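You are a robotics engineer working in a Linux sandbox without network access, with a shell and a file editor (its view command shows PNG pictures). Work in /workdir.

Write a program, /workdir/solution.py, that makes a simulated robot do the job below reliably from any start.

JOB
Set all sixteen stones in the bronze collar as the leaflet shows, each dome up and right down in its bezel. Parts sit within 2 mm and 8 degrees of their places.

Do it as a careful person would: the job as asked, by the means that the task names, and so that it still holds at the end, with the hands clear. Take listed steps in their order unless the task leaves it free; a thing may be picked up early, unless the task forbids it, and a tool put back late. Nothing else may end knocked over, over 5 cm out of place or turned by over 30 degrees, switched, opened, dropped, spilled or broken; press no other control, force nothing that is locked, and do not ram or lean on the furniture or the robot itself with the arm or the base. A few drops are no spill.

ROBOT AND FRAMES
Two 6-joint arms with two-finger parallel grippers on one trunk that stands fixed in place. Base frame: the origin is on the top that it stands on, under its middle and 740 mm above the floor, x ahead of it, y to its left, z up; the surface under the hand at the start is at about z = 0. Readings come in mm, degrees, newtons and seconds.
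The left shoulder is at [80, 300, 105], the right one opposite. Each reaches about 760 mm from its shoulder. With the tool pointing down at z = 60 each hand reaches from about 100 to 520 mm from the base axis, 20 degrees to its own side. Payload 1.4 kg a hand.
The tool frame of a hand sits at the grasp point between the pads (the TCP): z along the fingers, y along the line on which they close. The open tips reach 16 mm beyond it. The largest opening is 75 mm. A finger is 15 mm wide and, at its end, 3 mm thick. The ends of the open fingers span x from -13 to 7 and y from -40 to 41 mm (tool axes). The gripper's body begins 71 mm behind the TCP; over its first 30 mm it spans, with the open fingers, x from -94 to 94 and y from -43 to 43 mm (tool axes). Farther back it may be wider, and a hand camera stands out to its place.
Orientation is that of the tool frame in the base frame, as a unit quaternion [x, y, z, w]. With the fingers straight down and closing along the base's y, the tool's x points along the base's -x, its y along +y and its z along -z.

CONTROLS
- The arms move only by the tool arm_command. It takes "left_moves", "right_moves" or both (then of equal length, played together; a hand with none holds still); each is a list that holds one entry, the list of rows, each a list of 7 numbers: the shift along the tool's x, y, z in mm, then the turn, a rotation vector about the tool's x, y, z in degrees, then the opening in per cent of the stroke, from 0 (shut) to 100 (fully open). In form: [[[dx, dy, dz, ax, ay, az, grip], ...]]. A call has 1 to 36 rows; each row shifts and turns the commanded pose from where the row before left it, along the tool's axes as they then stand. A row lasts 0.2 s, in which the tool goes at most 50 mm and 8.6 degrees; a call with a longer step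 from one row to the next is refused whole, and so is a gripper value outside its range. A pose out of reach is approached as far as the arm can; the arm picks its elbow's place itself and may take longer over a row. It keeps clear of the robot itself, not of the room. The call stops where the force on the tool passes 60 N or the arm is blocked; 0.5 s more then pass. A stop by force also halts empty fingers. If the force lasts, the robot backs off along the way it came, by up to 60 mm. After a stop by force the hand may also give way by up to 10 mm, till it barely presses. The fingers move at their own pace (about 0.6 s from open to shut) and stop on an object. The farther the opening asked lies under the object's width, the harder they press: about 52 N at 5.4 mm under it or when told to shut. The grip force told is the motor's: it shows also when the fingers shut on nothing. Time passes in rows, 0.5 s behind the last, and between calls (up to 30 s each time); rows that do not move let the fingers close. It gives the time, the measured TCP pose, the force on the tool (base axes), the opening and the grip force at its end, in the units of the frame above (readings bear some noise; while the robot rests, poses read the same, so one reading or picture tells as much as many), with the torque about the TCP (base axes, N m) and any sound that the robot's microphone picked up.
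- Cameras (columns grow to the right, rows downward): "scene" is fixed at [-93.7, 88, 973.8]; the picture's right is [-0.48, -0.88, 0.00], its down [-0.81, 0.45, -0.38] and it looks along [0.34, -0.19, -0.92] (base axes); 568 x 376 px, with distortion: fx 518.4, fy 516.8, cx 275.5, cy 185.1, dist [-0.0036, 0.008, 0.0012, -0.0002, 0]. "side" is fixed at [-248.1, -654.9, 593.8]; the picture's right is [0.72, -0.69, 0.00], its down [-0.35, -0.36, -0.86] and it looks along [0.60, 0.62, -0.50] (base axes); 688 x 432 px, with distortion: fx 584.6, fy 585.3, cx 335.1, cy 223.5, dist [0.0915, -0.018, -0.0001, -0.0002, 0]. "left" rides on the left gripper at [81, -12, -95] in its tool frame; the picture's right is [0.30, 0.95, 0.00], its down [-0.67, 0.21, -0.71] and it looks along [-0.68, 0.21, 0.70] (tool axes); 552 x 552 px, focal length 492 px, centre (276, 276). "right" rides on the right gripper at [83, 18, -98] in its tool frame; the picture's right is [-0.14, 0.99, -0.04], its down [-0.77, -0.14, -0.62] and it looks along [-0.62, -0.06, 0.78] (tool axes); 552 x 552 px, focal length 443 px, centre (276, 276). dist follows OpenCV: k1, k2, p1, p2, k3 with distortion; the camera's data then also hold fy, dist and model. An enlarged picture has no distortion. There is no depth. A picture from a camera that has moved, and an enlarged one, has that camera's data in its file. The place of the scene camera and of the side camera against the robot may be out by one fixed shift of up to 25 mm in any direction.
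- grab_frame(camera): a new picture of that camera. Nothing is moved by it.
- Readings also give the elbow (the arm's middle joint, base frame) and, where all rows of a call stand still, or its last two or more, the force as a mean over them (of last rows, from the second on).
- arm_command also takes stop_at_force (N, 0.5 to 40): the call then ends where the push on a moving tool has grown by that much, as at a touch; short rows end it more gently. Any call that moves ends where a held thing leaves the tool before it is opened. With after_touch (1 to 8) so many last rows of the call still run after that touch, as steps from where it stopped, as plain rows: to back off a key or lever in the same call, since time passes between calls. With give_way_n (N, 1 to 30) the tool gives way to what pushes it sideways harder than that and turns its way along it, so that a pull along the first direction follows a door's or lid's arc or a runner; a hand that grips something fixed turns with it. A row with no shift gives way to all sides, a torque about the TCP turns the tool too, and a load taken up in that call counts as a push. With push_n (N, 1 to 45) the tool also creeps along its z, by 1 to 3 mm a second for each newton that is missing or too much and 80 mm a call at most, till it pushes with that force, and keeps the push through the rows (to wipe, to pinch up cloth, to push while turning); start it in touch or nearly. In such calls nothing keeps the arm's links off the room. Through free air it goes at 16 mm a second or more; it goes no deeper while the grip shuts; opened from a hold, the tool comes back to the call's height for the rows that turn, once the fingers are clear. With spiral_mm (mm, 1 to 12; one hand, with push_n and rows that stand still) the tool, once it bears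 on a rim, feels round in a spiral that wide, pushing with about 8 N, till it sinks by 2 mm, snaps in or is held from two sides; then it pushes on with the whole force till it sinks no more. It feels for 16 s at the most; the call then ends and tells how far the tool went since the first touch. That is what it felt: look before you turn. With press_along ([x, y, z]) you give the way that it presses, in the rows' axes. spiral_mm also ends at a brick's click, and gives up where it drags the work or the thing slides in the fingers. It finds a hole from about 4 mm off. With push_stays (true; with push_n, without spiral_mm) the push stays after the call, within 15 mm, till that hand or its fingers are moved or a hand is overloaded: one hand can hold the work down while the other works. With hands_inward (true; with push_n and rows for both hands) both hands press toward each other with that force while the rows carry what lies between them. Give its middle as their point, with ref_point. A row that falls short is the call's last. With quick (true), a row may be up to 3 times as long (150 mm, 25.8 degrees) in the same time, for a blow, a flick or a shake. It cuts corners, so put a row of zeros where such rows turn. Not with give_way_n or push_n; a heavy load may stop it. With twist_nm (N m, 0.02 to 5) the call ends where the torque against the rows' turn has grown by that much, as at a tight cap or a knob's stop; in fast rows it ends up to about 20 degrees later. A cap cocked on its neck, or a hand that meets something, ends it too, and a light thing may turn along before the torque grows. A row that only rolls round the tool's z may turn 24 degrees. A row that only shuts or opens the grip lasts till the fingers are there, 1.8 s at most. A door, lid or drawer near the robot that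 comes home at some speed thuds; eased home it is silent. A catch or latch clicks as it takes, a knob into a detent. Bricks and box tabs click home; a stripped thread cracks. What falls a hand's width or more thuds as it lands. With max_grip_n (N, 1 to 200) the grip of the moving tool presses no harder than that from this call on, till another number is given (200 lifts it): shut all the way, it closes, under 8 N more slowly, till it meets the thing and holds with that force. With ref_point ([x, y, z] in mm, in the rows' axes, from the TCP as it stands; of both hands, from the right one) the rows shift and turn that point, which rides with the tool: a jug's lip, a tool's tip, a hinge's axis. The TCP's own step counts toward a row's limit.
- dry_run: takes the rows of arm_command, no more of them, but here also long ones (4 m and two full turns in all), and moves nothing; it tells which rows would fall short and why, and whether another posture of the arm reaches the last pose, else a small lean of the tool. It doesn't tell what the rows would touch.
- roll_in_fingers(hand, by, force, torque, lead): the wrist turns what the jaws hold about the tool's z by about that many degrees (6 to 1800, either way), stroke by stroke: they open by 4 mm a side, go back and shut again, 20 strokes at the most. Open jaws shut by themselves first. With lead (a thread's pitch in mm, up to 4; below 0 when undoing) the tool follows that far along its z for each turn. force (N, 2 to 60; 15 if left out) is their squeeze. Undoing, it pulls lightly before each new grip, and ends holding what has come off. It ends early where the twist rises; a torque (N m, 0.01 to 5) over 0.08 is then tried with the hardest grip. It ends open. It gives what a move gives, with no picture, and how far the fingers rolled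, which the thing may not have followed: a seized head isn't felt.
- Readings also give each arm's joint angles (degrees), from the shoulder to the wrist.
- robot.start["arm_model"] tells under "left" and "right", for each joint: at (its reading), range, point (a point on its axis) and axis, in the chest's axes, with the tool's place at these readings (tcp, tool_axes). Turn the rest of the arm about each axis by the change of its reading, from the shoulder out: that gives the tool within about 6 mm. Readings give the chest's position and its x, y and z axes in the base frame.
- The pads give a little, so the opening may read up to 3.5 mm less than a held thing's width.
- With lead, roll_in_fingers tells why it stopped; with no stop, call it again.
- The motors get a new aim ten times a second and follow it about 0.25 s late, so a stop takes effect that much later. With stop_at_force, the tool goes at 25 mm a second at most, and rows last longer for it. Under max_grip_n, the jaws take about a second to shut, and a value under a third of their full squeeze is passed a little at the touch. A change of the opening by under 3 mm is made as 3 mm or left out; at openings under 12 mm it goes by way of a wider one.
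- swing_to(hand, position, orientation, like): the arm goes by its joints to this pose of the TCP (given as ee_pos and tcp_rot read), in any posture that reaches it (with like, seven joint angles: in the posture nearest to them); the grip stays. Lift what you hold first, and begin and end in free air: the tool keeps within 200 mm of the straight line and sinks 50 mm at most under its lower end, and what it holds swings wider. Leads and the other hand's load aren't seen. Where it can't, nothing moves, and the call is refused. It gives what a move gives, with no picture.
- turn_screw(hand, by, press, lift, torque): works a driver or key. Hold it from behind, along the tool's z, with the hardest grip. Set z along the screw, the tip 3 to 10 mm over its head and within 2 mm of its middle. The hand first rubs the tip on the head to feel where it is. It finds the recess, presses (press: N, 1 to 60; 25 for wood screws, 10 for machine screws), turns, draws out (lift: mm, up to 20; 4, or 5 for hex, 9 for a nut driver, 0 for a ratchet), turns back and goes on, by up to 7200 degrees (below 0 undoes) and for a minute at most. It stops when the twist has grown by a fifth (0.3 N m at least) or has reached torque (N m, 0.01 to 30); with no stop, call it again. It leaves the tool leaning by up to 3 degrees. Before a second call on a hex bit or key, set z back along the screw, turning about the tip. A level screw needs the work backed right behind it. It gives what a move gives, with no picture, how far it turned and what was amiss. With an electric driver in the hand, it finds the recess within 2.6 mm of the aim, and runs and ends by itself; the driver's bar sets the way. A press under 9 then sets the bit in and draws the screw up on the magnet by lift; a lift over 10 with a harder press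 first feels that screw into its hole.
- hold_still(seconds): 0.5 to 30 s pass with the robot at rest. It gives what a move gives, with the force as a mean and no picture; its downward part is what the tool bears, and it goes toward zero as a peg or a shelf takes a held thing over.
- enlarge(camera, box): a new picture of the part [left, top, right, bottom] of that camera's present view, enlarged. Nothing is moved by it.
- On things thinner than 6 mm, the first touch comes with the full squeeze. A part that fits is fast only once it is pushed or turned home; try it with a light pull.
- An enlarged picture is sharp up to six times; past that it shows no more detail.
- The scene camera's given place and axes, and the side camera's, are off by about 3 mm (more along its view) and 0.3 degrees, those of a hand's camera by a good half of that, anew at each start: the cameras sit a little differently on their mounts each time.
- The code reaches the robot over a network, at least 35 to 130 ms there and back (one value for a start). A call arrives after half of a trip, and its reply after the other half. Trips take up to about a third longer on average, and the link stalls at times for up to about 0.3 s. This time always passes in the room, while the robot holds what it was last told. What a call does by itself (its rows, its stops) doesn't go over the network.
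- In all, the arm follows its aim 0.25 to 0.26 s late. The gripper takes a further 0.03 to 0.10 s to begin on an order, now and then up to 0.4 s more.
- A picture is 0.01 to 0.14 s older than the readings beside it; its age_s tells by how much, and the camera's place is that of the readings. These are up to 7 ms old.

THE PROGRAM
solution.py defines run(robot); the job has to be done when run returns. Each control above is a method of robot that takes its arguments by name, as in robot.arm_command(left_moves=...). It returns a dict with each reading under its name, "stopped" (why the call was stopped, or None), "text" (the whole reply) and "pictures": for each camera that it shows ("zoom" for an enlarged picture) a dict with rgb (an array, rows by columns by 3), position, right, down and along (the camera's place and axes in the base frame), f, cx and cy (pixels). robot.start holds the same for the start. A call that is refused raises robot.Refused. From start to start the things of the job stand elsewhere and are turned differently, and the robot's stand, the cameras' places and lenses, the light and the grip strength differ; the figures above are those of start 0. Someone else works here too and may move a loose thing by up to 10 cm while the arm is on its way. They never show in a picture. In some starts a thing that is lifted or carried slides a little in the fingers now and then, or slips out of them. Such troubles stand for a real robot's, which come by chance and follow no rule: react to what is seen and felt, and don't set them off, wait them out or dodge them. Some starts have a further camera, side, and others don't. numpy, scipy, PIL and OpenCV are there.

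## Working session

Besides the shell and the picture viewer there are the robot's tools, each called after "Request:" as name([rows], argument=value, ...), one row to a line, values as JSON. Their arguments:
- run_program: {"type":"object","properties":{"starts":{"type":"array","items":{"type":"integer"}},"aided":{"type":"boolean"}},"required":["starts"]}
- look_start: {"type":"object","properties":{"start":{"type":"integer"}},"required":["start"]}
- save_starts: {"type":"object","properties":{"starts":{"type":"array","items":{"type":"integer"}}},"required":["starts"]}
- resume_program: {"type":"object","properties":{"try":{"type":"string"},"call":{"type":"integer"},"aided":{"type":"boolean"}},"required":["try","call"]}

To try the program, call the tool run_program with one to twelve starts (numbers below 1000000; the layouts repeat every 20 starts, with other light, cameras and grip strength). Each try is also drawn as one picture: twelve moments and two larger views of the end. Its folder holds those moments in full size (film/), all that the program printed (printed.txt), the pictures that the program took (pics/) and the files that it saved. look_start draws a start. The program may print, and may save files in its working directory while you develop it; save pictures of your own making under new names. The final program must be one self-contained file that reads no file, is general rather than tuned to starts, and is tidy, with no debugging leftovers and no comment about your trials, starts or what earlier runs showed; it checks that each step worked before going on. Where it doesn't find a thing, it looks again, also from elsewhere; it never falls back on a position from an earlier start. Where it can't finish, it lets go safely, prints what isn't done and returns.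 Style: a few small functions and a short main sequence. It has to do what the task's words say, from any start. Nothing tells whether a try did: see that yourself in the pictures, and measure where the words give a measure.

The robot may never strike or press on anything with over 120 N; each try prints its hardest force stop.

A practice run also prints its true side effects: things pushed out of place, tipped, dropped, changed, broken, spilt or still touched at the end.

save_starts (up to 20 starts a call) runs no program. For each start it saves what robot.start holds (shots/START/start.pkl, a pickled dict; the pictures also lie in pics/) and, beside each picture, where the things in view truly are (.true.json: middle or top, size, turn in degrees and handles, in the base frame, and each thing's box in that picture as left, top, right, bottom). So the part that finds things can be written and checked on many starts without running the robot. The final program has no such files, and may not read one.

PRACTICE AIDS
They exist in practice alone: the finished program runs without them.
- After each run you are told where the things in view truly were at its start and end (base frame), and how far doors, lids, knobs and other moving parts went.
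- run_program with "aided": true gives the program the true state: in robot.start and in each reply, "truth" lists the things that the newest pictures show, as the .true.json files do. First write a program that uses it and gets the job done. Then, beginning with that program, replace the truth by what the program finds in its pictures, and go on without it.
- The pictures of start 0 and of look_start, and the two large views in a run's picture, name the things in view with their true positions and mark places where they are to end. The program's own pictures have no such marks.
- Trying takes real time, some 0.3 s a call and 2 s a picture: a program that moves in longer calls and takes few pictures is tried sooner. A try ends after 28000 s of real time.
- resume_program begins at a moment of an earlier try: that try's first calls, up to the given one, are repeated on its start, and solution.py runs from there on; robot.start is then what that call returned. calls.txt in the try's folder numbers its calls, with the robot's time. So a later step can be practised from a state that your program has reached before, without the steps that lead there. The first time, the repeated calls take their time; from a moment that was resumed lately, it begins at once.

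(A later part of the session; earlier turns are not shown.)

View /workdir/out/show.jpg

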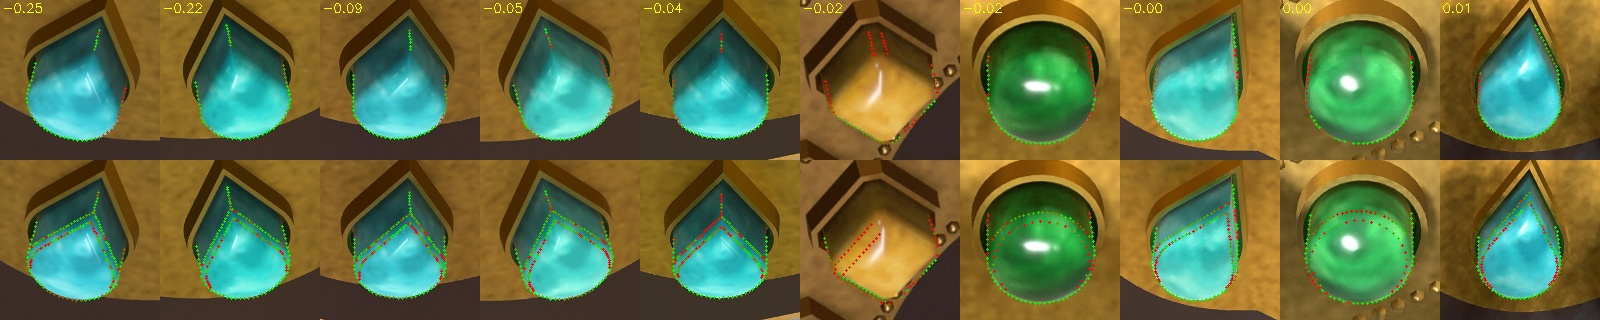

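```bash
cd /workdir && ls src dev bak && wc -l src/*.py && cat src/p6_stones.py
```

```text
bak:
solution_027.py
src1
src2
src3
src4

dev:
__pycache__
base.py
collar.py
core.py
cre.py
ed.py
exp_ctrl.py
hook.py
ld.py
mont.py
pics.py
raw.py
reg.py
seg.sh
show.py
sol_fault.py
sol_hook.py
sum.sh
t1.py
t10.py
t11.py
t12.py
t13.py
t14.py
t15.py
t16.py
t17.py
t18.py
t19.py
t2.py
t20.py
t21.py
t22.py
t23.py
t24.py
t25.py
t26.py
t27.py
t28.py
t29.py
t3.py
t30.py
t4.py
t40.py
t41.py
t42.py
t43.py
t44.py
t45.py
t46.py
t47.py
t48.py
t49.py
t5.py
t50.py
t51.py
t52.py
t53.py
t54.py
t55.py
t56.py
t57.py
t58.py
t59.py
t6.py
t7.py
t8.py
t9.py

src:
p0_geometry.py
p1_shapes.py
p2_view.py
p3_arm.py
p4_collar.py
p5_scene.py
p6_stones.py
p7_calibrate.py
p8_survey.py
p9a_plan.py
p9b_handle.py
  154 src/p0_geometry.py
   57 src/p1_shapes.py
   62 src/p2_view.py
  224 src/p3_arm.py
  115 src/p4_collar.py
  193 src/p5_scene.py
  157 src/p6_stones.py
  180 src/p7_calibrate.py
  185 src/p8_survey.py
  160 src/p9a_plan.py
  286 src/p9b_handle.py
 1773 total
# ---------------------------------------------------------------- seeing stones

CELL = 0.7
DIRECTIONS = 24


def likeness(rgb, kind, strict=0):
    """How well each pixel's colour suits a kind of stone, from 0 to 1; strict may be -1, 0 or 1."""
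    hue, saturation, value = cv2.split(cv2.cvtColor(rgb, cv2.COLOR_RGB2HSV))
    if kind == HOWLITE:
        return ramp(saturation, 0.4, 0.25)
    if kind == RUBBER:
        return ramp(value / (np.percentile(value, 8) + 5), 2.0, 1.4)
    middle, spread, least = KINDS[kind]
    suits = ramp(np.abs((hue - middle + 180) % 360 - 180) / spread + 0.3 * (strict > 0), 1.2, 0.8)
    saturation *= value / (value + 4)
    if strict < 0:
        least = np.clip(np.percentile(saturation * suits, 60) + 0.14, least / 2, least)
    return suits * ramp(saturation, least - 0.08, least + 0.08)


class Sighting:
    """What a close view shows of the outline of a stone, whose polished edge mirrors what is round it."""

    def __init__(self, view, kind, point):
        self.view, self.scale = view, view.px_per_mm(point)
        smooth, near = cv2.GaussianBlur(view.rgb, (0, 0), 1.5), 2 * int(min(0.6 * self.scale, 20)) * (kind in KINDS) + 1
        self.maybe = cv2.dilate(likeness(smooth, kind, -1), np.ones((near, near), np.uint8))
        self.like = likeness(smooth, kind, 1)
        self.contrast = 0.75 * ramp(self.like.mean(), 0.4, 0.25)
        tone = np.log(view.rgb + 20)
        self.tone = cv2.GaussianBlur(tone, (0, 0), 1.3) - 0.8 * cv2.GaussianBlur(tone, (0, 0), 5)
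        grain = np.median(np.linalg.norm(np.diff(self.tone[::4], axis=1), axis=2))
        self.faint = 0.002 + 2.5 * grain

    def evidence(self, slope, inside, outside):
        return slope ** 2 / (slope ** 2 + self.faint ** 2) * (0.25 + 0.75 * inside) * (1 - self.contrast * outside)

    def outline(self, body, count):
        """Points on a body's silhouette: in the picture, their normals there, and in space."""
        uv = self.view.project(body)
        order = cv2.convexHull(uv.astype(np.float32), returnPoints=False)[:, 0]
        points, normals = resample(np.hstack([uv[order], body[order]]), count)
        return points[:, :2], normals, points[:, 2:]

    def cells(self, uv, normals):
        way = np.round(np.arctan2(normals[:, Y], normals[:, X]) * DIRECTIONS / (2 * np.pi)).astype(int)
        column, row = (uv / (CELL * self.scale)).astype(int).T
        return way % DIRECTIONS, row, column

    @cached_property
    def edge_map(self):
        """Coarse evidence of an outline, by the direction that it faces and by its place."""
        gx, gy = (cv2.Sobel(self.tone, -1, *order, scale=1 / 8) for order in ((1, 0), (0, 1)))
        a, b = (cv2.GaussianBlur(part.sum(2), (0, 0), 1.5)[::2, ::2] for part in (gx * gx - gy * gy, 2 * gx * gy))
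        slope = np.sqrt(np.hypot(a, b))
        sharp = (slope > 0.6 * self.faint) & (self.view.hidden[::2, ::2] == 0)
        uv, angle = 2 * np.argwhere(sharp)[:, ::-1] + 0.5, np.arctan2(b, a)[sharp] / 2
        edges = np.zeros((DIRECTIONS, *(np.array(self.like.shape) / (CELL * self.scale) + 1).astype(int)), np.float32)
        for sign in (1, -1):
            normals = sign * np.column_stack([np.cos(angle), np.sin(angle)])
            inside, outside = (ndimage.map_coordinates(like, (uv + normals * out * self.scale).T[::-1], order=0)
                               for like, out in ((self.maybe, -0.8), (self.like, 0.7)))
            np.maximum.at(edges, self.cells(uv, normals), self.evidence(slope[sharp], inside, outside))
        return (edges + ndimage.maximum_filter(edges, (3, 1, 1), mode="wrap")
                + 2 * ndimage.maximum_filter(edges, 3, mode="wrap")) / 4

    def scan(self, bodies, middle, offsets):
        """Coarse scores of each body at each offset."""
        moves = (self.view.project(middle + offsets) - self.view.project(middle)) / (CELL * self.scale)
        reach = int(np.abs(moves).max()) + 1
        padded = np.pad((255 * self.edge_map).astype(np.uint8), ((0, 0), (reach, reach), (reach, reach)))
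        windows = np.lib.stride_tricks.sliding_window_view(padded, (2 * reach + 1,) * 2, (1, 2))
        columns, rows = np.round(moves + reach).astype(int).T
        scores = np.zeros((len(bodies), len(offsets)), np.uint16)
        for score, body in zip(scores, bodies):
            uv, normals, _ = self.outline(body, 40)
            uv = np.clip(uv, 0, np.array(self.like.shape[::-1]) - 1)
            score += windows[self.cells(uv, normals)].sum(0, dtype=np.uint16)[rows, columns] // 4
        return scores

    def edges(self, uv, normals, reach, outermost=True):
        """Across an outline: how far off the best edge lies, in mm, and how good it is."""
        steps = np.arange(-reach - 0.8, reach + 0.81, 0.08)
        lines = uv[:, None] + normals[:, None] * steps[:, None] * self.scale
        along = normals[:, None, ::-1] * (-1, 1) * self.scale
        tone = sum(sample(self.tone, lines + along * aside) for aside in (-0.35, 0, 0.35)) / 3
        slope = np.linalg.norm(tone[:, 11:-9] - tone[:, 9:-11], axis=2) / (0.16 * self.scale)
        maybe, like, steps = sample(self.maybe, lines), sample(self.like, lines), steps[10:-10]
        score = self.evidence(slope, np.maximum(maybe[:, :-20], maybe[:, 5:-15]), like[:, 16:-4] * outermost)
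        score *= (1 - 0.7 * (steps / reach) ** 2) * (slope >= ndimage.maximum_filter1d(slope, 9))
        best = np.clip(score.argmax(1), 1, len(steps) - 2)
        shown = self.view.shows(lines[:, [6, -7]]).all(1)
        return steps[best] + 0.08 * peak_offset(slope, best), score.max(1) * shown, shown

    def foot_evidence(self, body, foot):
        """Above 0 where the rim of the flat foot shows inside the outline, below 0 where it should but doesn't."""
        if len(foot) < 3 or angle_between(foot.mean(0) - body.mean(0), self.view.camera[:3, 3] - foot.mean(0)) > 75:
            return 0.0
        border, outward, _ = self.outline(body, 60)
        uv, normals, _ = self.outline(foot, 60)
        inside = ((border * outward).sum(1) - uv @ outward.T).min(1) > 0.5 * self.scale
        miss, good, shown = self.edges(uv, normals, 0.32, outermost=False)
        return np.mean((good * np.exp(-0.5 * (miss / 0.15) ** 2) - 0.4) * inside * shown)


@dataclass
class Fit:
    pose: np.ndarray
    score: float
    seen: float


def refine(sightings, body, start, sigma, slack=0.6, reaches=(1.6, 1.2, 0.8, 0.48, 0.48, 0.32)):
    """Fit a body's outlines to the edges; sigma is the doubt about its pose, slack that about each view."""
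    state, spread = np.zeros(6 + 2 * len(sightings)), np.r_[sigma, [slack] * 2 * len(sightings)]
    for reach in reaches:
        placed, rows, misses, goods, seen = start @ untwist(state), [], [], [], 0
        for i, sighting in zip(range(6, len(state), 2), sightings):
            uv, normals, points = sighting.outline(apply(placed, body), 80)
            miss, good, shown = sighting.edges(uv + state[i:i + 2] * sighting.scale, normals, reach)
            view, J = sighting.view, np.zeros((len(uv), len(state)))
            outward = unit(view.ray(uv + normals) - view.ray(uv)) @ start[:3, :3]
            J[:, :3], J[:, 3:6] = outward, np.radians(np.cross((points - placed[:3, 3]) @ start[:3, :3], outward))
            J[:, i:i + 2] = normals
            rows.append(J), misses.append(miss), goods.append(good)
            seen += shown.sum()
        J, miss, good = map(np.concatenate, (rows, misses, goods))
        left = miss
        for softness in (reach / 2, reach / 4, reach / 4):
            step = newton_step(-miss, J, 10 * good / (1 + (left / softness) ** 2) ** 2, state, spread)
            left = miss - J @ step
        state = state + step
    score = (good * np.exp(-0.5 * (left / (0.4 * reaches[-1])) ** 2)).sum() / max(seen, 0.4 * len(good))
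    placed, foot = start @ untwist(state), slice(len(body) // (len(DOME) + 2))
    shifted = [apply(placed, body) + s.view.camera[:3, :2] @ off for s, off in zip(sightings, state[6:].reshape(-1, 2))]
    rim = np.mean([s.foot_evidence(points, points[foot]) for s, points in zip(sightings, shifted)])
    return Fit(placed, score + 0.4 * rim - 0.01 * np.mean(np.square(state[6:] / slack)), seen / len(good))


def orientations(cut, tilts, step):
    """Rotations that cover these tilts, about a step apart."""
    spins = np.linspace(0, 360 / cut.turns, math.ceil(360 / cut.turns / step), endpoint=False)
    return [turn(Z, swing) @ turn(Y, tilt) @ turn(Z, spin) for tilt in tilts for spin in spins for swing in
            np.linspace(0, 360, max(1, round(360 * math.sin(math.radians(tilt)) / step)), endpoint=False)]


def search(sightings, body, rotations, middle, span, count, doubt=20.0):
    """The likeliest poses of a body near a point, refined, the best first."""
    offsets = grid(*(np.arange(-half, half + 0.1) for half in span))
    bodies = [apply(rotation, body) + middle for rotation in rotations]
    scores = sum(sighting.scan(bodies, middle, offsets) for sighting in sightings)
    starts = [shift(*middle + offsets[scores[i].argmax()]) @ rotations[i] for i in np.argsort(scores.max(1))[-count:]]
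    fits = [refine(sightings, body, start, [3] * 3 + [doubt] * 3) for start in starts]
    return sorted(fits, key=lambda fit: -fit.score)
```

```bash
cd /workdir && cat dev/cre.py && cat src/p8_survey.py
```

```text
import os;os.environ['OMP_NUM_THREADS']=os.environ['OPENBLAS_NUM_THREADS']='1'
from raw import *
from multiprocessing import Pool
cv2.setNumThreads(1)
def creases(self, body):
    foot, rim, shoulder = body.reshape(len(DOME) + 2, -1, 3)[:3]
    sides, sights = unit(np.roll(rim, -1, 0) - rim), unit(self.view.camera[:3, 3] - rim)
    flat, bevel, wall = ((unit(normals) * sights).sum(1) > 0.2 for normals in
                         (rim - shoulder, np.cross(sides, rim - foot), np.cross(sides, shoulder - rim)))
    corner = (sides * np.roll(sides, 1, 0)).sum(1) < 0.87
    lines = ((foot, np.roll(foot, -1, 0), flat & bevel), (rim, np.roll(rim, -1, 0), bevel & wall),
             (rim, shoulder, corner & wall & np.roll(wall, 1)))
    P=[];T=[];K=[]
    for k,(a,b,on) in enumerate(lines):
        for p,q in zip(a[on],b[on]):
            n=max(1,round(math.dist(p,q)/.8));P+=list(p+(np.arange(n)[:,None]+.5)/n*(q-p));T+=[unit(q-p)]*n;K+=[k]*n
    P,T=np.reshape(P,(-1,3)),np.reshape(T,(-1,3));uv=self.view.project(P)
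    return uv,unit(self.view.project(P+T)-uv)[:,::-1]*(1,-1),P,np.array(K)
def refine1(s, body, start, sigma, reaches=(1.2, 0.8, 0.48, 0.48, 0.32,0.32)):
    state=np.zeros(6);view=s.view
    for reach in reaches:
        placed=start@untwist(state);B=apply(placed,body)
        uv,normals,points=s.outline(B,80);miss,good,shown=s.edges(uv,normals,reach);K=np.full(80,3)
        c=creases(s,B)
        if reach<.6 and len(c[0]):
            e=s.edges(c[0],c[1],reach,False)
            uv,normals,points,K,miss,good,shown=(np.concatenate(x) for x in zip((uv,normals,points,K,miss,good,shown),(*c,*e)))
        outward = unit(view.ray(uv + normals) - view.ray(uv)) @ start[:3, :3]
        J=np.hstack([outward, np.radians(np.cross((points - placed[:3, 3]) @ start[:3, :3], outward))])
        left = miss
        for softness in (reach / 2, reach / 4, reach / 4):
            step = newton_step(-miss, J, 10 * good / (1 + (left / softness) ** 2) ** 2, state, np.array(sigma,float))
            left = miss - J @ step
        state = state + step
    return dict(pose=start@untwist(state),K=K,left=left,good=good,shown=shown,uv=uv,state=state)
def coarse(s,body,T,half=3):
    off=lifted(grid(*[np.arange(-half,half+.1,.5)]*2))@s.view.camera[:3,:3].T
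    sc=s.scan([apply(T,body)],T[:3,3],off)[0]
    return shift(*off[sc.argmax()])@T
def val(f,sig=.128): return f['good']*np.exp(-.5*(f['left']/sig)**2)
def pic(s,f,size=200,txt=''):
    im=bgr(s.view);c=f['uv'][:80].mean(0);k=size/(1.25*np.ptp(f['uv'],axis=0).max());M=np.array([[k,0,size/2-k*c[0]],[0,k,size/2-k*c[1]]]);im=cv2.warpAffine(im,M,(size,size));im=cv2.convertScaleAbs(im,alpha=230/np.percentile(im,99))
    for u,g,sh in zip(f['uv'],val(f),f['shown']):
        if sh: cv2.circle(im,tuple(((u-.5)*k+M[:,2]).round().astype(int)),1,(0,int(255*g),int(255*(1-g))),-1)
    cv2.putText(im,txt,(2,12),0,.42,(0,255,255),1);return im
def sc1(f,w=(2,1,1),base=(.47,.4,.4)): return val(f)[:80].sum()/max(f['shown'][:80].sum(),32)+sum(w[k]*(val(f)-base[k])[(f['K']==k)&f['shown']].sum()/80 for k in range(3))
TUM=[np.eye(4),turn(Y,180),turn(Y,90),turn(Y,-90),turn(X,90),turn(X,-90)]
def seated_fits(v,kind,cut,seat,sc):
    body=sc.body(cut);s=Sighting(v,kind,seat[:3,3])
    whole,top=(v.cover(apply(seat,p),2*s.scale) for p in (body,np.maximum(body,(-99,-99,1))))
    v.hidden=v.hidden|(whole&~top)
    return s,[refine1(s,body,seat@t,[.6,.6,.6,2,2,2],(1.6,1.2,.8,.48,.48,.32)) for t in TUM[:6 if cut is SQUARE else 2]]
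# ---------------------------------------------------------------- finding the stones

TRAY_HALF = np.array([115.0, 65.0])
GOOD_FIT = 0.42


def survey(scene, near, side=(-0.1, 0, 1)):
    """Views that together cover the bench, beginning near a point."""
    cells = scene.ground(grid(np.arange(130, 560, 30), np.arange(-510, 511, 30)))
    cells = cells[gaps(cells, scene.furniture()) > 5]
    cells = cells[np.argsort(np.linalg.norm(cells[:, :2] - near[:2], axis=1))]
    while len(cells):
        close = np.linalg.norm(cells - cells[0], axis=1) < 110
        point = cells[close].mean(0)
        cells = cells[(np.linalg.norm(cells - point, axis=1) > 35) & (np.arange(len(cells)) > 0)]
        for arm, reach in product(scene.nearest_arms(point), (370, 280)):
            if aim_camera(scene, arm, point, reach, toward(side)):
                view = arm.look()
                view.hide_boxes(scene.furniture())
                around = cells[:, None] + grid((-22, 22), (-22, 22), (8,))
                cells = cells[~view.shows(view.project(around)).all(1)] if len(cells) else cells
                yield view
                break


def find_trays(scene, views):
    """The two trays, from their thin brown borders."""
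    xs, ys, top = np.arange(-60, 700, 2.0), np.arange(-640, 640, 2.0), scene.table() + TRAY_HEIGHT
    lines, counts = 0, 0.1
    for view in views:
        hue, saturation, value = cv2.split(cv2.cvtColor(view.rgb, cv2.COLOR_RGB2HSV))
        brown = (np.abs((hue + 165) % 360 - 180) < 22) & (saturation > 0.25) & (view.hidden == 0)
        line = brown & (value < 0.85 * ndimage.grey_closing(value, 21))
        lines += view.flatten(np.float32(line), shift(0, 0, top), xs, ys)
        counts += view.flatten(np.float32(view.hidden == 0), shift(0, 0, top), xs, ys)
    cells = lifted(grid(ys, xs)[:, ::-1], top - 1)
    lines *= (gaps(cells, [scene.block()]) > 8).reshape(lines.shape) / counts
    trays = []

    def match(yaw, half):
        corners = apply(turn(Z, yaw), lifted((half - 2) * [(1, 1), (1, -1), (-1, -1), (-1, 1)]))[:, :2] / 2 + 75
        pattern = cv2.polylines(np.zeros((151, 151), np.float32), [np.int32(corners * 16)], True, 1, 1, shift=4)
        _, score, _, (i, j) = cv2.minMaxLoc(cv2.matchTemplate(lines, cv2.blur(pattern, (3, 3)), cv2.TM_CCORR))
        return score / pattern.sum(), shift(xs[i + 75], ys[j + 75], top) @ turn(Z, yaw), half

    for _ in range(2):
        yaws, halves = range(0, 180, 2), TRAY_HALF * np.linspace(0.92, 1.08, 5)[:, None]
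        for _ in range(2):
            score, frame, half = max((match(*shape) for shape in product(yaws, halves)), key=lambda m: m[0])
            yaws, halves = heading(frame) + np.arange(-2, 3), half + grid(range(-5, 6), range(-4, 5))
        if score > 0.07:
            trays.append(box(frame, (*-half, -20), (*half, -1)))
            lines *= (gaps(cells, trays) > 8).reshape(lines.shape)
    return trays


def spots(scene, view, kind):
    """Blobs that may be stones of this kind: how strong each is, and where it would lie."""
    middle = view.at_height(np.multiply(view.hidden.shape[::-1], (0.5, 0.4)), scene.table())
    size = max(1.0, view.px_per_mm(middle))
    smooth = cv2.GaussianBlur(view.rgb, (0, 0), 0.7 * size)
    like = likeness(smooth, kind) * (1 - view.hidden)
    for body in scene.bodies():
        like *= 1 - view.cover(body, 2 * size)
    like = cv2.GaussianBlur(like, (0, 0), 3 * size)

    def stands_out(image, rank):
        ring = [ndimage.shift(image, step, order=0, mode="nearest") for step in polar(17 * size, np.arange(0, 360, 45))]
        return image - np.sort(ring, 0)[rank]

    strength = stands_out(like, 4) * (kind != HOWLITE) * ramp(cv2.blur(like, (int(80 * size),) * 2), 0.5, 0.1)
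    if kind in (HOWLITE, "amber"):
        level = np.log(cv2.GaussianBlur(smooth[..., 2 if kind == HOWLITE else 0], (0, 0), 2.5 * size) + 10)
        strength = np.maximum(strength, 0.5 * np.tanh(4 * stands_out(level, 6)) * ramp(like, 0.6, 0.85))
    peaks = strength == ndimage.maximum_filter(strength, int(22 * size))
    for row, column in np.argwhere(peaks & (strength > 0.1) & (like > 0.5)):
        line = view.at_height((column + 0.5, row + 0.5), scene.table() + np.arange(44.0, 6, -1)[:, None])
        yield strength[row, column], line[np.argmax(line[:, Z] <= scene.ground(line)[:, Z] + HALF_HEIGHT)]


def sight(scene, arm, kind, point, radius=26):
    """A close view of a stone, in which what lies before it is masked."""
    view = arm.look(point, radius)
    eye = view.camera[:3, 3]
    away = math.dist(eye, point)
    view.hide_boxes([scene.block(), scene.leaflet, *scene.trays], away, scene.ground([point])[0, Z] + 3)
    view.hide([body for body in scene.bodies()
               if 8 < math.dist(body.mean(0), point) < 70 and math.dist(body.mean(0), eye) < away], 0.5)
    return Sighting(view, kind, point)


def face_anew(scene, point, slant, eyes):
    """Face a point at about this slant, from another side than the earlier eyes; give the arm that does, or None."""
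    def cost(sights):
        repeats = sum(np.maximum(0, 70 - angle_between(sights, eye - point)) for eye in eyes)
        hidden = blocked(point, sights, scene.obstacles())
        return np.abs(angle_between(sights, UP) - slant) + 0.7 * repeats + 60 * hidden

    for arm, reach in product(scene.nearest_arms(point), (200, 270)):
        if aim_camera(scene, arm, point, reach, cost):
            eyes.append((arm.tool() @ arm.eye)[:3, 3])
            return arm
    return None


def turned_apart(cut, A, B):
    """The angle between two poses of a stone, where its symmetries don't count."""
    turns = (A @ turn(Z, 360 * i / cut.turns) for i in range(cut.turns))
    return math.degrees(math.acos(min(1, max(np.sum(T[:3, :3] * B[:3, :3]) - 1 for T in turns) / 2)))


def fit_cut(scene, sightings, cut, point):
    """Poses in which a stone of this cut may lie near a point; upright ones are a little likelier."""
    body = scene.body(cut)
    fits = search(sightings, body, orientations(cut, [0], 8), point, (8, 8, 11), 2, 1.0)
    fits += search(sightings, body, orientations(cut, range(18, 181, 18), 18), point + 4 * UP, (7, 7, 14), 16)
    for axis, angle in (*product((X, Y), (90, 180, 270)), *[(Y, 0), (Y, 180)] * 2):
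        best = max(fits, key=lambda fit: fit.score).pose
        tumbled = [pose(best[:3, :3], 0) @ turn(axis, angle) @ turn(Z, spin) for spin in (-8, 0, 8)]
        fits += search(sightings, body, tumbled, best[:3, 3], (3, 3, 3), 2)
    return [Fit(fit.pose, fit.score + 0.03 * (tilt(fit.pose) < 3), fit.seen) for fit in fits]


def identify(scene, sightings, kind, point):
    """The likeliest cut and fit of a stone near a point, and its lead over any other reading."""
    fits = [(fit, cut) for cut in {bezel.cut for bezel in scene.bezels if bezel.kind == kind}
            for fit in fit_cut(scene, sightings, cut, point)]
    best, cut = max(fits, key=lambda pair: pair[0].score)
    rivals = [fit.score for fit, other in fits if other is not cut or turned_apart(cut, fit.pose, best.pose) > 20]
    return cut, best, best.score - max(rivals, default=0)


def inspect(scene, kind, point):
    """Look at a spot from several sides, and note the stone if one of this kind lies there."""
    sightings, eyes, fit = [], [], None
    for slant in (15, 55, 55, 68, 40):
        if not (arm := face_anew(scene, point, slant, eyes)):
            break
        sightings.append(sight(scene, arm, kind, point, 32 if sightings else 38))
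        if len(sightings) == 1:
            near = [place for _, place in spots(scene, sightings[0].view, kind) if math.dist(place[:2], point[:2]) < 22]
            point = min(near, key=lambda place: math.dist(place, point), default=point)
        if len(sightings) != 2:
            cut, fit, lead = identify(scene, sightings, kind, point)
            if fit.score < GOOD_FIT - 0.07 or len(sightings) > 2 and min(lead, fit.score - GOOD_FIT) > 0.08:
                break
    if fit and fit.score > GOOD_FIT and all(math.dist(body.mean(0), fit.pose[:3, 3]) > 9 for body in scene.bodies()):
        scene.stones.append(Stone(kind, cut, fit.pose))


def examine(scene, views, kind, least, tried):
    """Inspect the strongest untried spots in these views while stones of this kind are missing."""
    for _ in range(10):
        if not scene.misses(kind):
            return
        fresh = [(strength, point) for view in views for strength, point in spots(scene, view, kind)
                 if strength > least and 60 < point[X] < 600 and abs(point[Y]) < 600
                 and all(math.dist(point[:2], old[:2]) > 10 for old in tried)]
        if not fresh:
            return
        tried.append(max(fresh, key=lambda spot: spot[0])[1])
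        inspect(scene, kind, tried[-1])


def take_stock(scene):
    """Find the trays and the loose stones."""
    views = list(survey(scene, np.array([250, 400 * scene.working.side])))
    scene.trays = find_trays(scene, views)
    for kind in (*KINDS, HOWLITE):
        examine(scene, views, kind, 0.1, [])
    relocate_collar(scene)


def find_again(scene, kind):
    """Search for the missing stones of a kind, from where one was handled last outward, then from other sides."""
    near = scene.ground([scene.last_handled])[0] + HALF_HEIGHT * UP
    inspect(scene, kind, near)
    for side in ((-0.1, 0, 1), (-0.3, 0.5, 1), (-0.3, -0.5, 1)):
        views, tried, sweep = [], [], survey(scene, near, side)
        while scene.misses(kind) and (view := next(sweep, None)):
            views.append(view)
            examine(scene, [view], kind, 0.3 if kind == HOWLITE else 0.5, tried)
        examine(scene, views, kind, 0.1, tried)
```

```bash
cd /workdir && cat src/p0_geometry.py src/p1_shapes.py src/p2_view.py
```

```text
"""Set sixteen stones in the bronze collar as the leaflet shows.

Both arms are calibrated against the collar's outline, the leaflet is read, and each stone
is then found, stood dome up if need be, and lowered into its bezel under the hand's camera.
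Lengths are in mm and angles in degrees; poses are 4 x 4 matrices.
"""
import math
from collections import Counter
from contextlib import suppress
from dataclasses import dataclass
from functools import cache, cached_property
from itertools import chain, cycle, islice, product, takewhile

import cv2
import numpy as np
from scipy import ndimage
from scipy.spatial.transform import Rotation


class Trouble(Exception):
    """A step did not work out."""


class Lost(Trouble):
    """A search of the whole bench did not turn up a stone."""


# ---------------------------------------------------------------- geometry

X, Y, Z = 0, 1, 2
UP = np.array([0.0, 0.0, 1.0])


def pose(rotation, position):
    T = np.eye(4)
    T[:3, :3], T[:3, 3] = rotation, position
    return T


def shift(x, y, z):
    return np.array([[1, 0, 0, x], [0, 1, 0, y], [0, 0, 1, z], [0, 0, 0, 1.0]])


def turn(axis, angle):
    T, i, j = np.eye(4), (axis + 1) % 3, (axis + 2) % 3
    T[i, i] = T[j, j] = math.cos(math.radians(angle))
    T[j, i] = math.sin(math.radians(angle))
    T[i, j] = -T[j, i]
    return T


def inv(T):
    return pose(T[:3, :3].T, -T[:3, :3].T @ T[:3, 3])


def apply(T, points):
    return np.asarray(points) @ T[:3, :3].T + T[:3, 3]


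def twist(T):
    """Shift and rotation vector of a pose."""
    return np.concatenate([T[:3, 3], Rotation.from_matrix(T[:3, :3]).as_rotvec(degrees=True)])


def untwist(v):
    return pose(cv2.Rodrigues(np.radians(np.asarray(v[3:6], float)))[0], v[:3])


def unit(v):
    return v / (np.linalg.norm(v, axis=-1, keepdims=True) + 1e-12)


def angle_between(a, b):
    return np.degrees(np.arccos(np.clip(unit(a) @ unit(b), -1, 1)))


def tilt(T):
    return angle_between(T[:3, Z], UP)


def distance(A, B):
    return np.linalg.norm(A[:3, 3] - B[:3, 3])


def heading(T):
    return math.degrees(math.atan2(T[1, 0], T[0, 0]))


def lifted(points, z=0.0):
    """Points of a plane as points in space."""
    points = np.asarray(points, float)
    return np.concatenate([points, np.full(points.shape[:-1] + (1,), z)], -1)


def hull(points):
    return cv2.convexHull(np.asarray(points, np.float32))[:, 0].astype(float)


def resample(polygon, count):
    """Evenly spaced points on an anticlockwise polygon, and their outward normals."""
    polygon = np.vstack([polygon, polygon[:1]])
    arc = np.concatenate([[0], np.cumsum(np.linalg.norm(np.diff(polygon[:, :2], axis=0), axis=1))])
    at = (np.arange(count) + np.array([[0.4], [0.5], [0.6]])) * arc[-1] / count
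    before, points, after = np.stack([np.interp(at, arc, column) for column in polygon.T], -1)
    return points, unit((after - before)[:, [Y, X]]) * (1, -1)


def ramp(value, zero, one):
    return np.clip((value - zero) / (one - zero), 0, 1)


def grid(*axes):
    return np.array(list(product(*axes)), float)


def box(frame, low, high):
    """An obstacle: the transform into its own axes, and its half size."""
    low, high = np.asarray(low, float), np.asarray(high, float)
    return inv(frame @ shift(*(low + high) / 2)), (high - low) / 2


def bounds(frame, points):
    return box(frame, points.min(0), points.max(0))


def gaps(points, boxes):
    """Distance of each point from the nearest box, negative inside."""
    frames, halves = (np.array(column) for column in zip(*boxes))
    over = np.abs(frames[:, :3, :3] @ points.T + frames[:, :3, 3:]) - halves[..., None]
    return (np.sqrt(np.square(np.maximum(over, 0)).sum(1)) + np.minimum(over.max(1), 0)).min(0)


def ranges(origin, rays, boxes):
    """How far each ray goes till it meets a box."""
    nearest = np.full(len(rays), 1e4)
    for frame, half in boxes:
        walls = (np.array([[-1], [1]]) * half - apply(frame, origin))[..., None] / (frame[:3, :3] @ rays.T + 1e-9)
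        enters, leaves = walls.min(0).max(0), walls.max(0).min(0)
        nearest = np.where((0 < enters) & (enters < np.minimum(leaves, nearest)), enters, nearest)
    return nearest


def jacobian(function, x, step=1e-3):
    value = function(x)
    return value, np.stack([(function(x + step * e) - value) / step for e in np.eye(len(x))], -1)


def newton_step(residual, J, weight, offset, sigma):
    """Weighted Gauss-Newton step under a prior that lies at -offset, with spread sigma."""
    prior = 1 / np.square(sigma)
    return -np.linalg.solve(J.T @ (J * weight[:, None]) + np.diag(prior),
                            J.T @ (weight * residual) + prior * offset)


# ---------------------------------------------------------------- the parts, at scale 1

def polar(radius, angle):
    """Collar coordinates: the origin is the middle of the neck, and the collar hangs toward -y."""
    return np.stack([radius * np.sin(np.radians(angle)), -radius * np.cos(np.radians(angle))], -1)


def collar_outline():
    outer, inner = np.linspace(-96.9, 96.9, 195), np.linspace(99.8, -99.8, 101)
    return np.vstack([polar(124.84 + 4.95 * np.abs(np.cos(np.pi * outer / SCALLOP)), outer), polar(51.12, inner)])


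SCALLOP = 21
COLLAR = collar_outline()
COLLAR_EDGE, COLLAR_NORMAL = map(lifted, resample(COLLAR, 520))
COLLAR_MIDDLE = np.array([0, -55.0, 0])
PAD = np.array([(-137, -140), (137, -140), (137, 34), (-137, 34)])
RIM_HEIGHT, RIM_WIDTH = 4.8, 1.5
HALF_HEIGHT, CHAMFER_WIDTH, CHAMFER_HEIGHT = 7.5, 0.84, 1.07
# Rings of a stone's dome: share of the outline, and height over the stone's middle.
DOME = ((1, 3.72), (0.95, 4.75), (0.85, 5.63), (0.7, 6.28), (0.5, 6.93), (0.25, 7.35))


class Cut:
    """A shape of stone about its middle, with the dome toward +z; it looks the same in so many turns."""

    def __init__(self, name, outline, turns):
        self.name, self.outline, self.turns = name, hull(outline), turns
        self.waist = self.outline[self.outline[:, X] > self.outline[:, X].max() - 0.01, Y].mean()
        sides = unit(np.roll(self.outline, -1, 0) - self.outline)[:, ::-1] * (1, -1)
        mitres = sides + np.roll(sides, 1, 0)
        foot = self.outline - CHAMFER_WIDTH * mitres / (mitres * sides).sum(1, keepdims=True)
        self.body = np.vstack([lifted(foot, -HALF_HEIGHT), lifted(self.outline, CHAMFER_HEIGHT - HALF_HEIGHT)]
                              + [lifted(self.outline * share, z) for share, z in DOME])


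def drop_outline(width, length):
    return np.vstack([(0, length / 2), CIRCLE * width - (0, (length - width) / 2)])


CIRCLE = polar(0.5, np.arange(0, 360, 10))
HEXAGON = Cut("hexagon", polar(9.5, np.arange(30, 360, 60)), 6)
SQUARE = Cut("square", [np.multiply(c, s) for c in ((6.95, 5.5), (5.5, 6.95)) for s in product((1, -1), (1, -1))], 4)
ROUND = Cut("cabochon", CIRCLE * 14.85, 36)
OVAL = Cut("oval", CIRCLE * (15.9, 23.9), 2)
DROP = Cut("drop", drop_outline(17.9, 25.9), 1)
LARGE_DROP = Cut("large drop", drop_outline(22.9, 31.35), 1)

# The leaflet's steps, from the middle of each row outward: cut, radius and angle of the bezels.
STEPS = ((HEXAGON, 67, 0), (SQUARE, 67, 27), (SQUARE, 67, 54), (ROUND, 67, 81), (LARGE_DROP, 105, 0),
         (DROP, 105, 21), (DROP, 105, 42), (OVAL, 105, 63), (OVAL, 105, 84))
# Hue, its spread, and least saturation of the coloured kinds; howlite is white, the fingers' rubber dark.
KINDS = {"carnelian": (4, 17, 0.55), "amber": (42, 12, 0.56), "malachite": (128, 30, 0.33),
         "turquoise": (181, 22, 0.33), "lapis": (229, 17, 0.42), "amethyst": (273, 25, 0.32)}
HOWLITE, RUBBER = "howlite", "rubber"


# ---------------------------------------------------------------- pictures

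def camera_pose(picture):
    axes = np.column_stack([picture["right"], picture["down"], picture["along"]])
    return pose(Rotation.from_matrix(axes).as_matrix(), picture["position"])


def sample(image, uv, outside=0):
    uv = (uv - 0.5).astype(np.float32)
    return cv2.remap(image, uv[..., 0], uv[..., 1], cv2.INTER_LINEAR, borderValue=outside)


class View:
    """A white-balanced picture, its camera's pose, and a mask of what is hidden in it."""

    def __init__(self, picture, camera, white):
        self.rgb = (picture["rgb"] / white).astype(np.float32)
        self.f, self.centre = picture["f"], np.array([picture["cx"], picture["cy"]])
        self.camera = camera
        self.hidden = np.zeros(self.rgb.shape[:2], np.uint8)

    def project(self, points, camera=None):
        camera = self.camera if camera is None else camera
        local = (np.asarray(points) - camera[:3, 3]) @ camera[:3, :3]
        return local[..., :2] / np.maximum(local[..., 2:], 1) * self.f + self.centre

    def ray(self, uv):
        return unit(lifted((np.asarray(uv) - self.centre) / self.f, 1) @ self.camera[:3, :3].T)

    def at_height(self, uv, z):
        ray = self.ray(uv)
        return self.camera[:3, 3] + ray * (z - self.camera[Z, 3]) / np.minimum(ray[..., 2:], -1e-3)

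    def px_per_mm(self, point):
        return self.f / max(1.0, (point - self.camera[:3, 3]) @ self.camera[:3, Z])

    def cover(self, points, margin=0):
        """Mask of a convex body, grown by a margin in pixels."""
        corners = np.clip(hull(self.project(points)), -2e4, 2e4).astype(np.int32)
        mask = cv2.fillConvexPoly(np.zeros_like(self.hidden), corners, 1)
        return cv2.polylines(mask, [corners], True, 1, 1 + 2 * int(margin))

    def hide(self, bodies, margin):
        for body in bodies:
            self.hidden |= self.cover(body, margin * self.px_per_mm(body[0]))

    def hide_boxes(self, boxes, within=5e3, above=-1e3):
        """Hide those parts of the boxes that lie within a range of the camera and above a height."""
        rows, columns = self.hidden.shape
        rays = self.ray(grid(np.arange(0.5, 92) * rows / 92, np.arange(0.5, 92) * columns / 92)[:, ::-1])
        reach = ranges(self.camera[:3, 3], rays, boxes)
        mask = (reach < within) & (self.camera[Z, 3] + reach * rays[:, Z] > above)
        self.hidden |= cv2.resize(cv2.dilate(mask.reshape(92, 92).astype(np.uint8), None), (columns, rows))

    def shows(self, uv):
        return sample(self.hidden, uv, outside=1) == 0

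    def flatten(self, image, plane, xs, ys):
        """The image as it lies on a plane; rows run along ys and columns along xs."""
        return sample(image, self.project(apply(plane, lifted(np.dstack(np.meshgrid(xs, ys))))))
```

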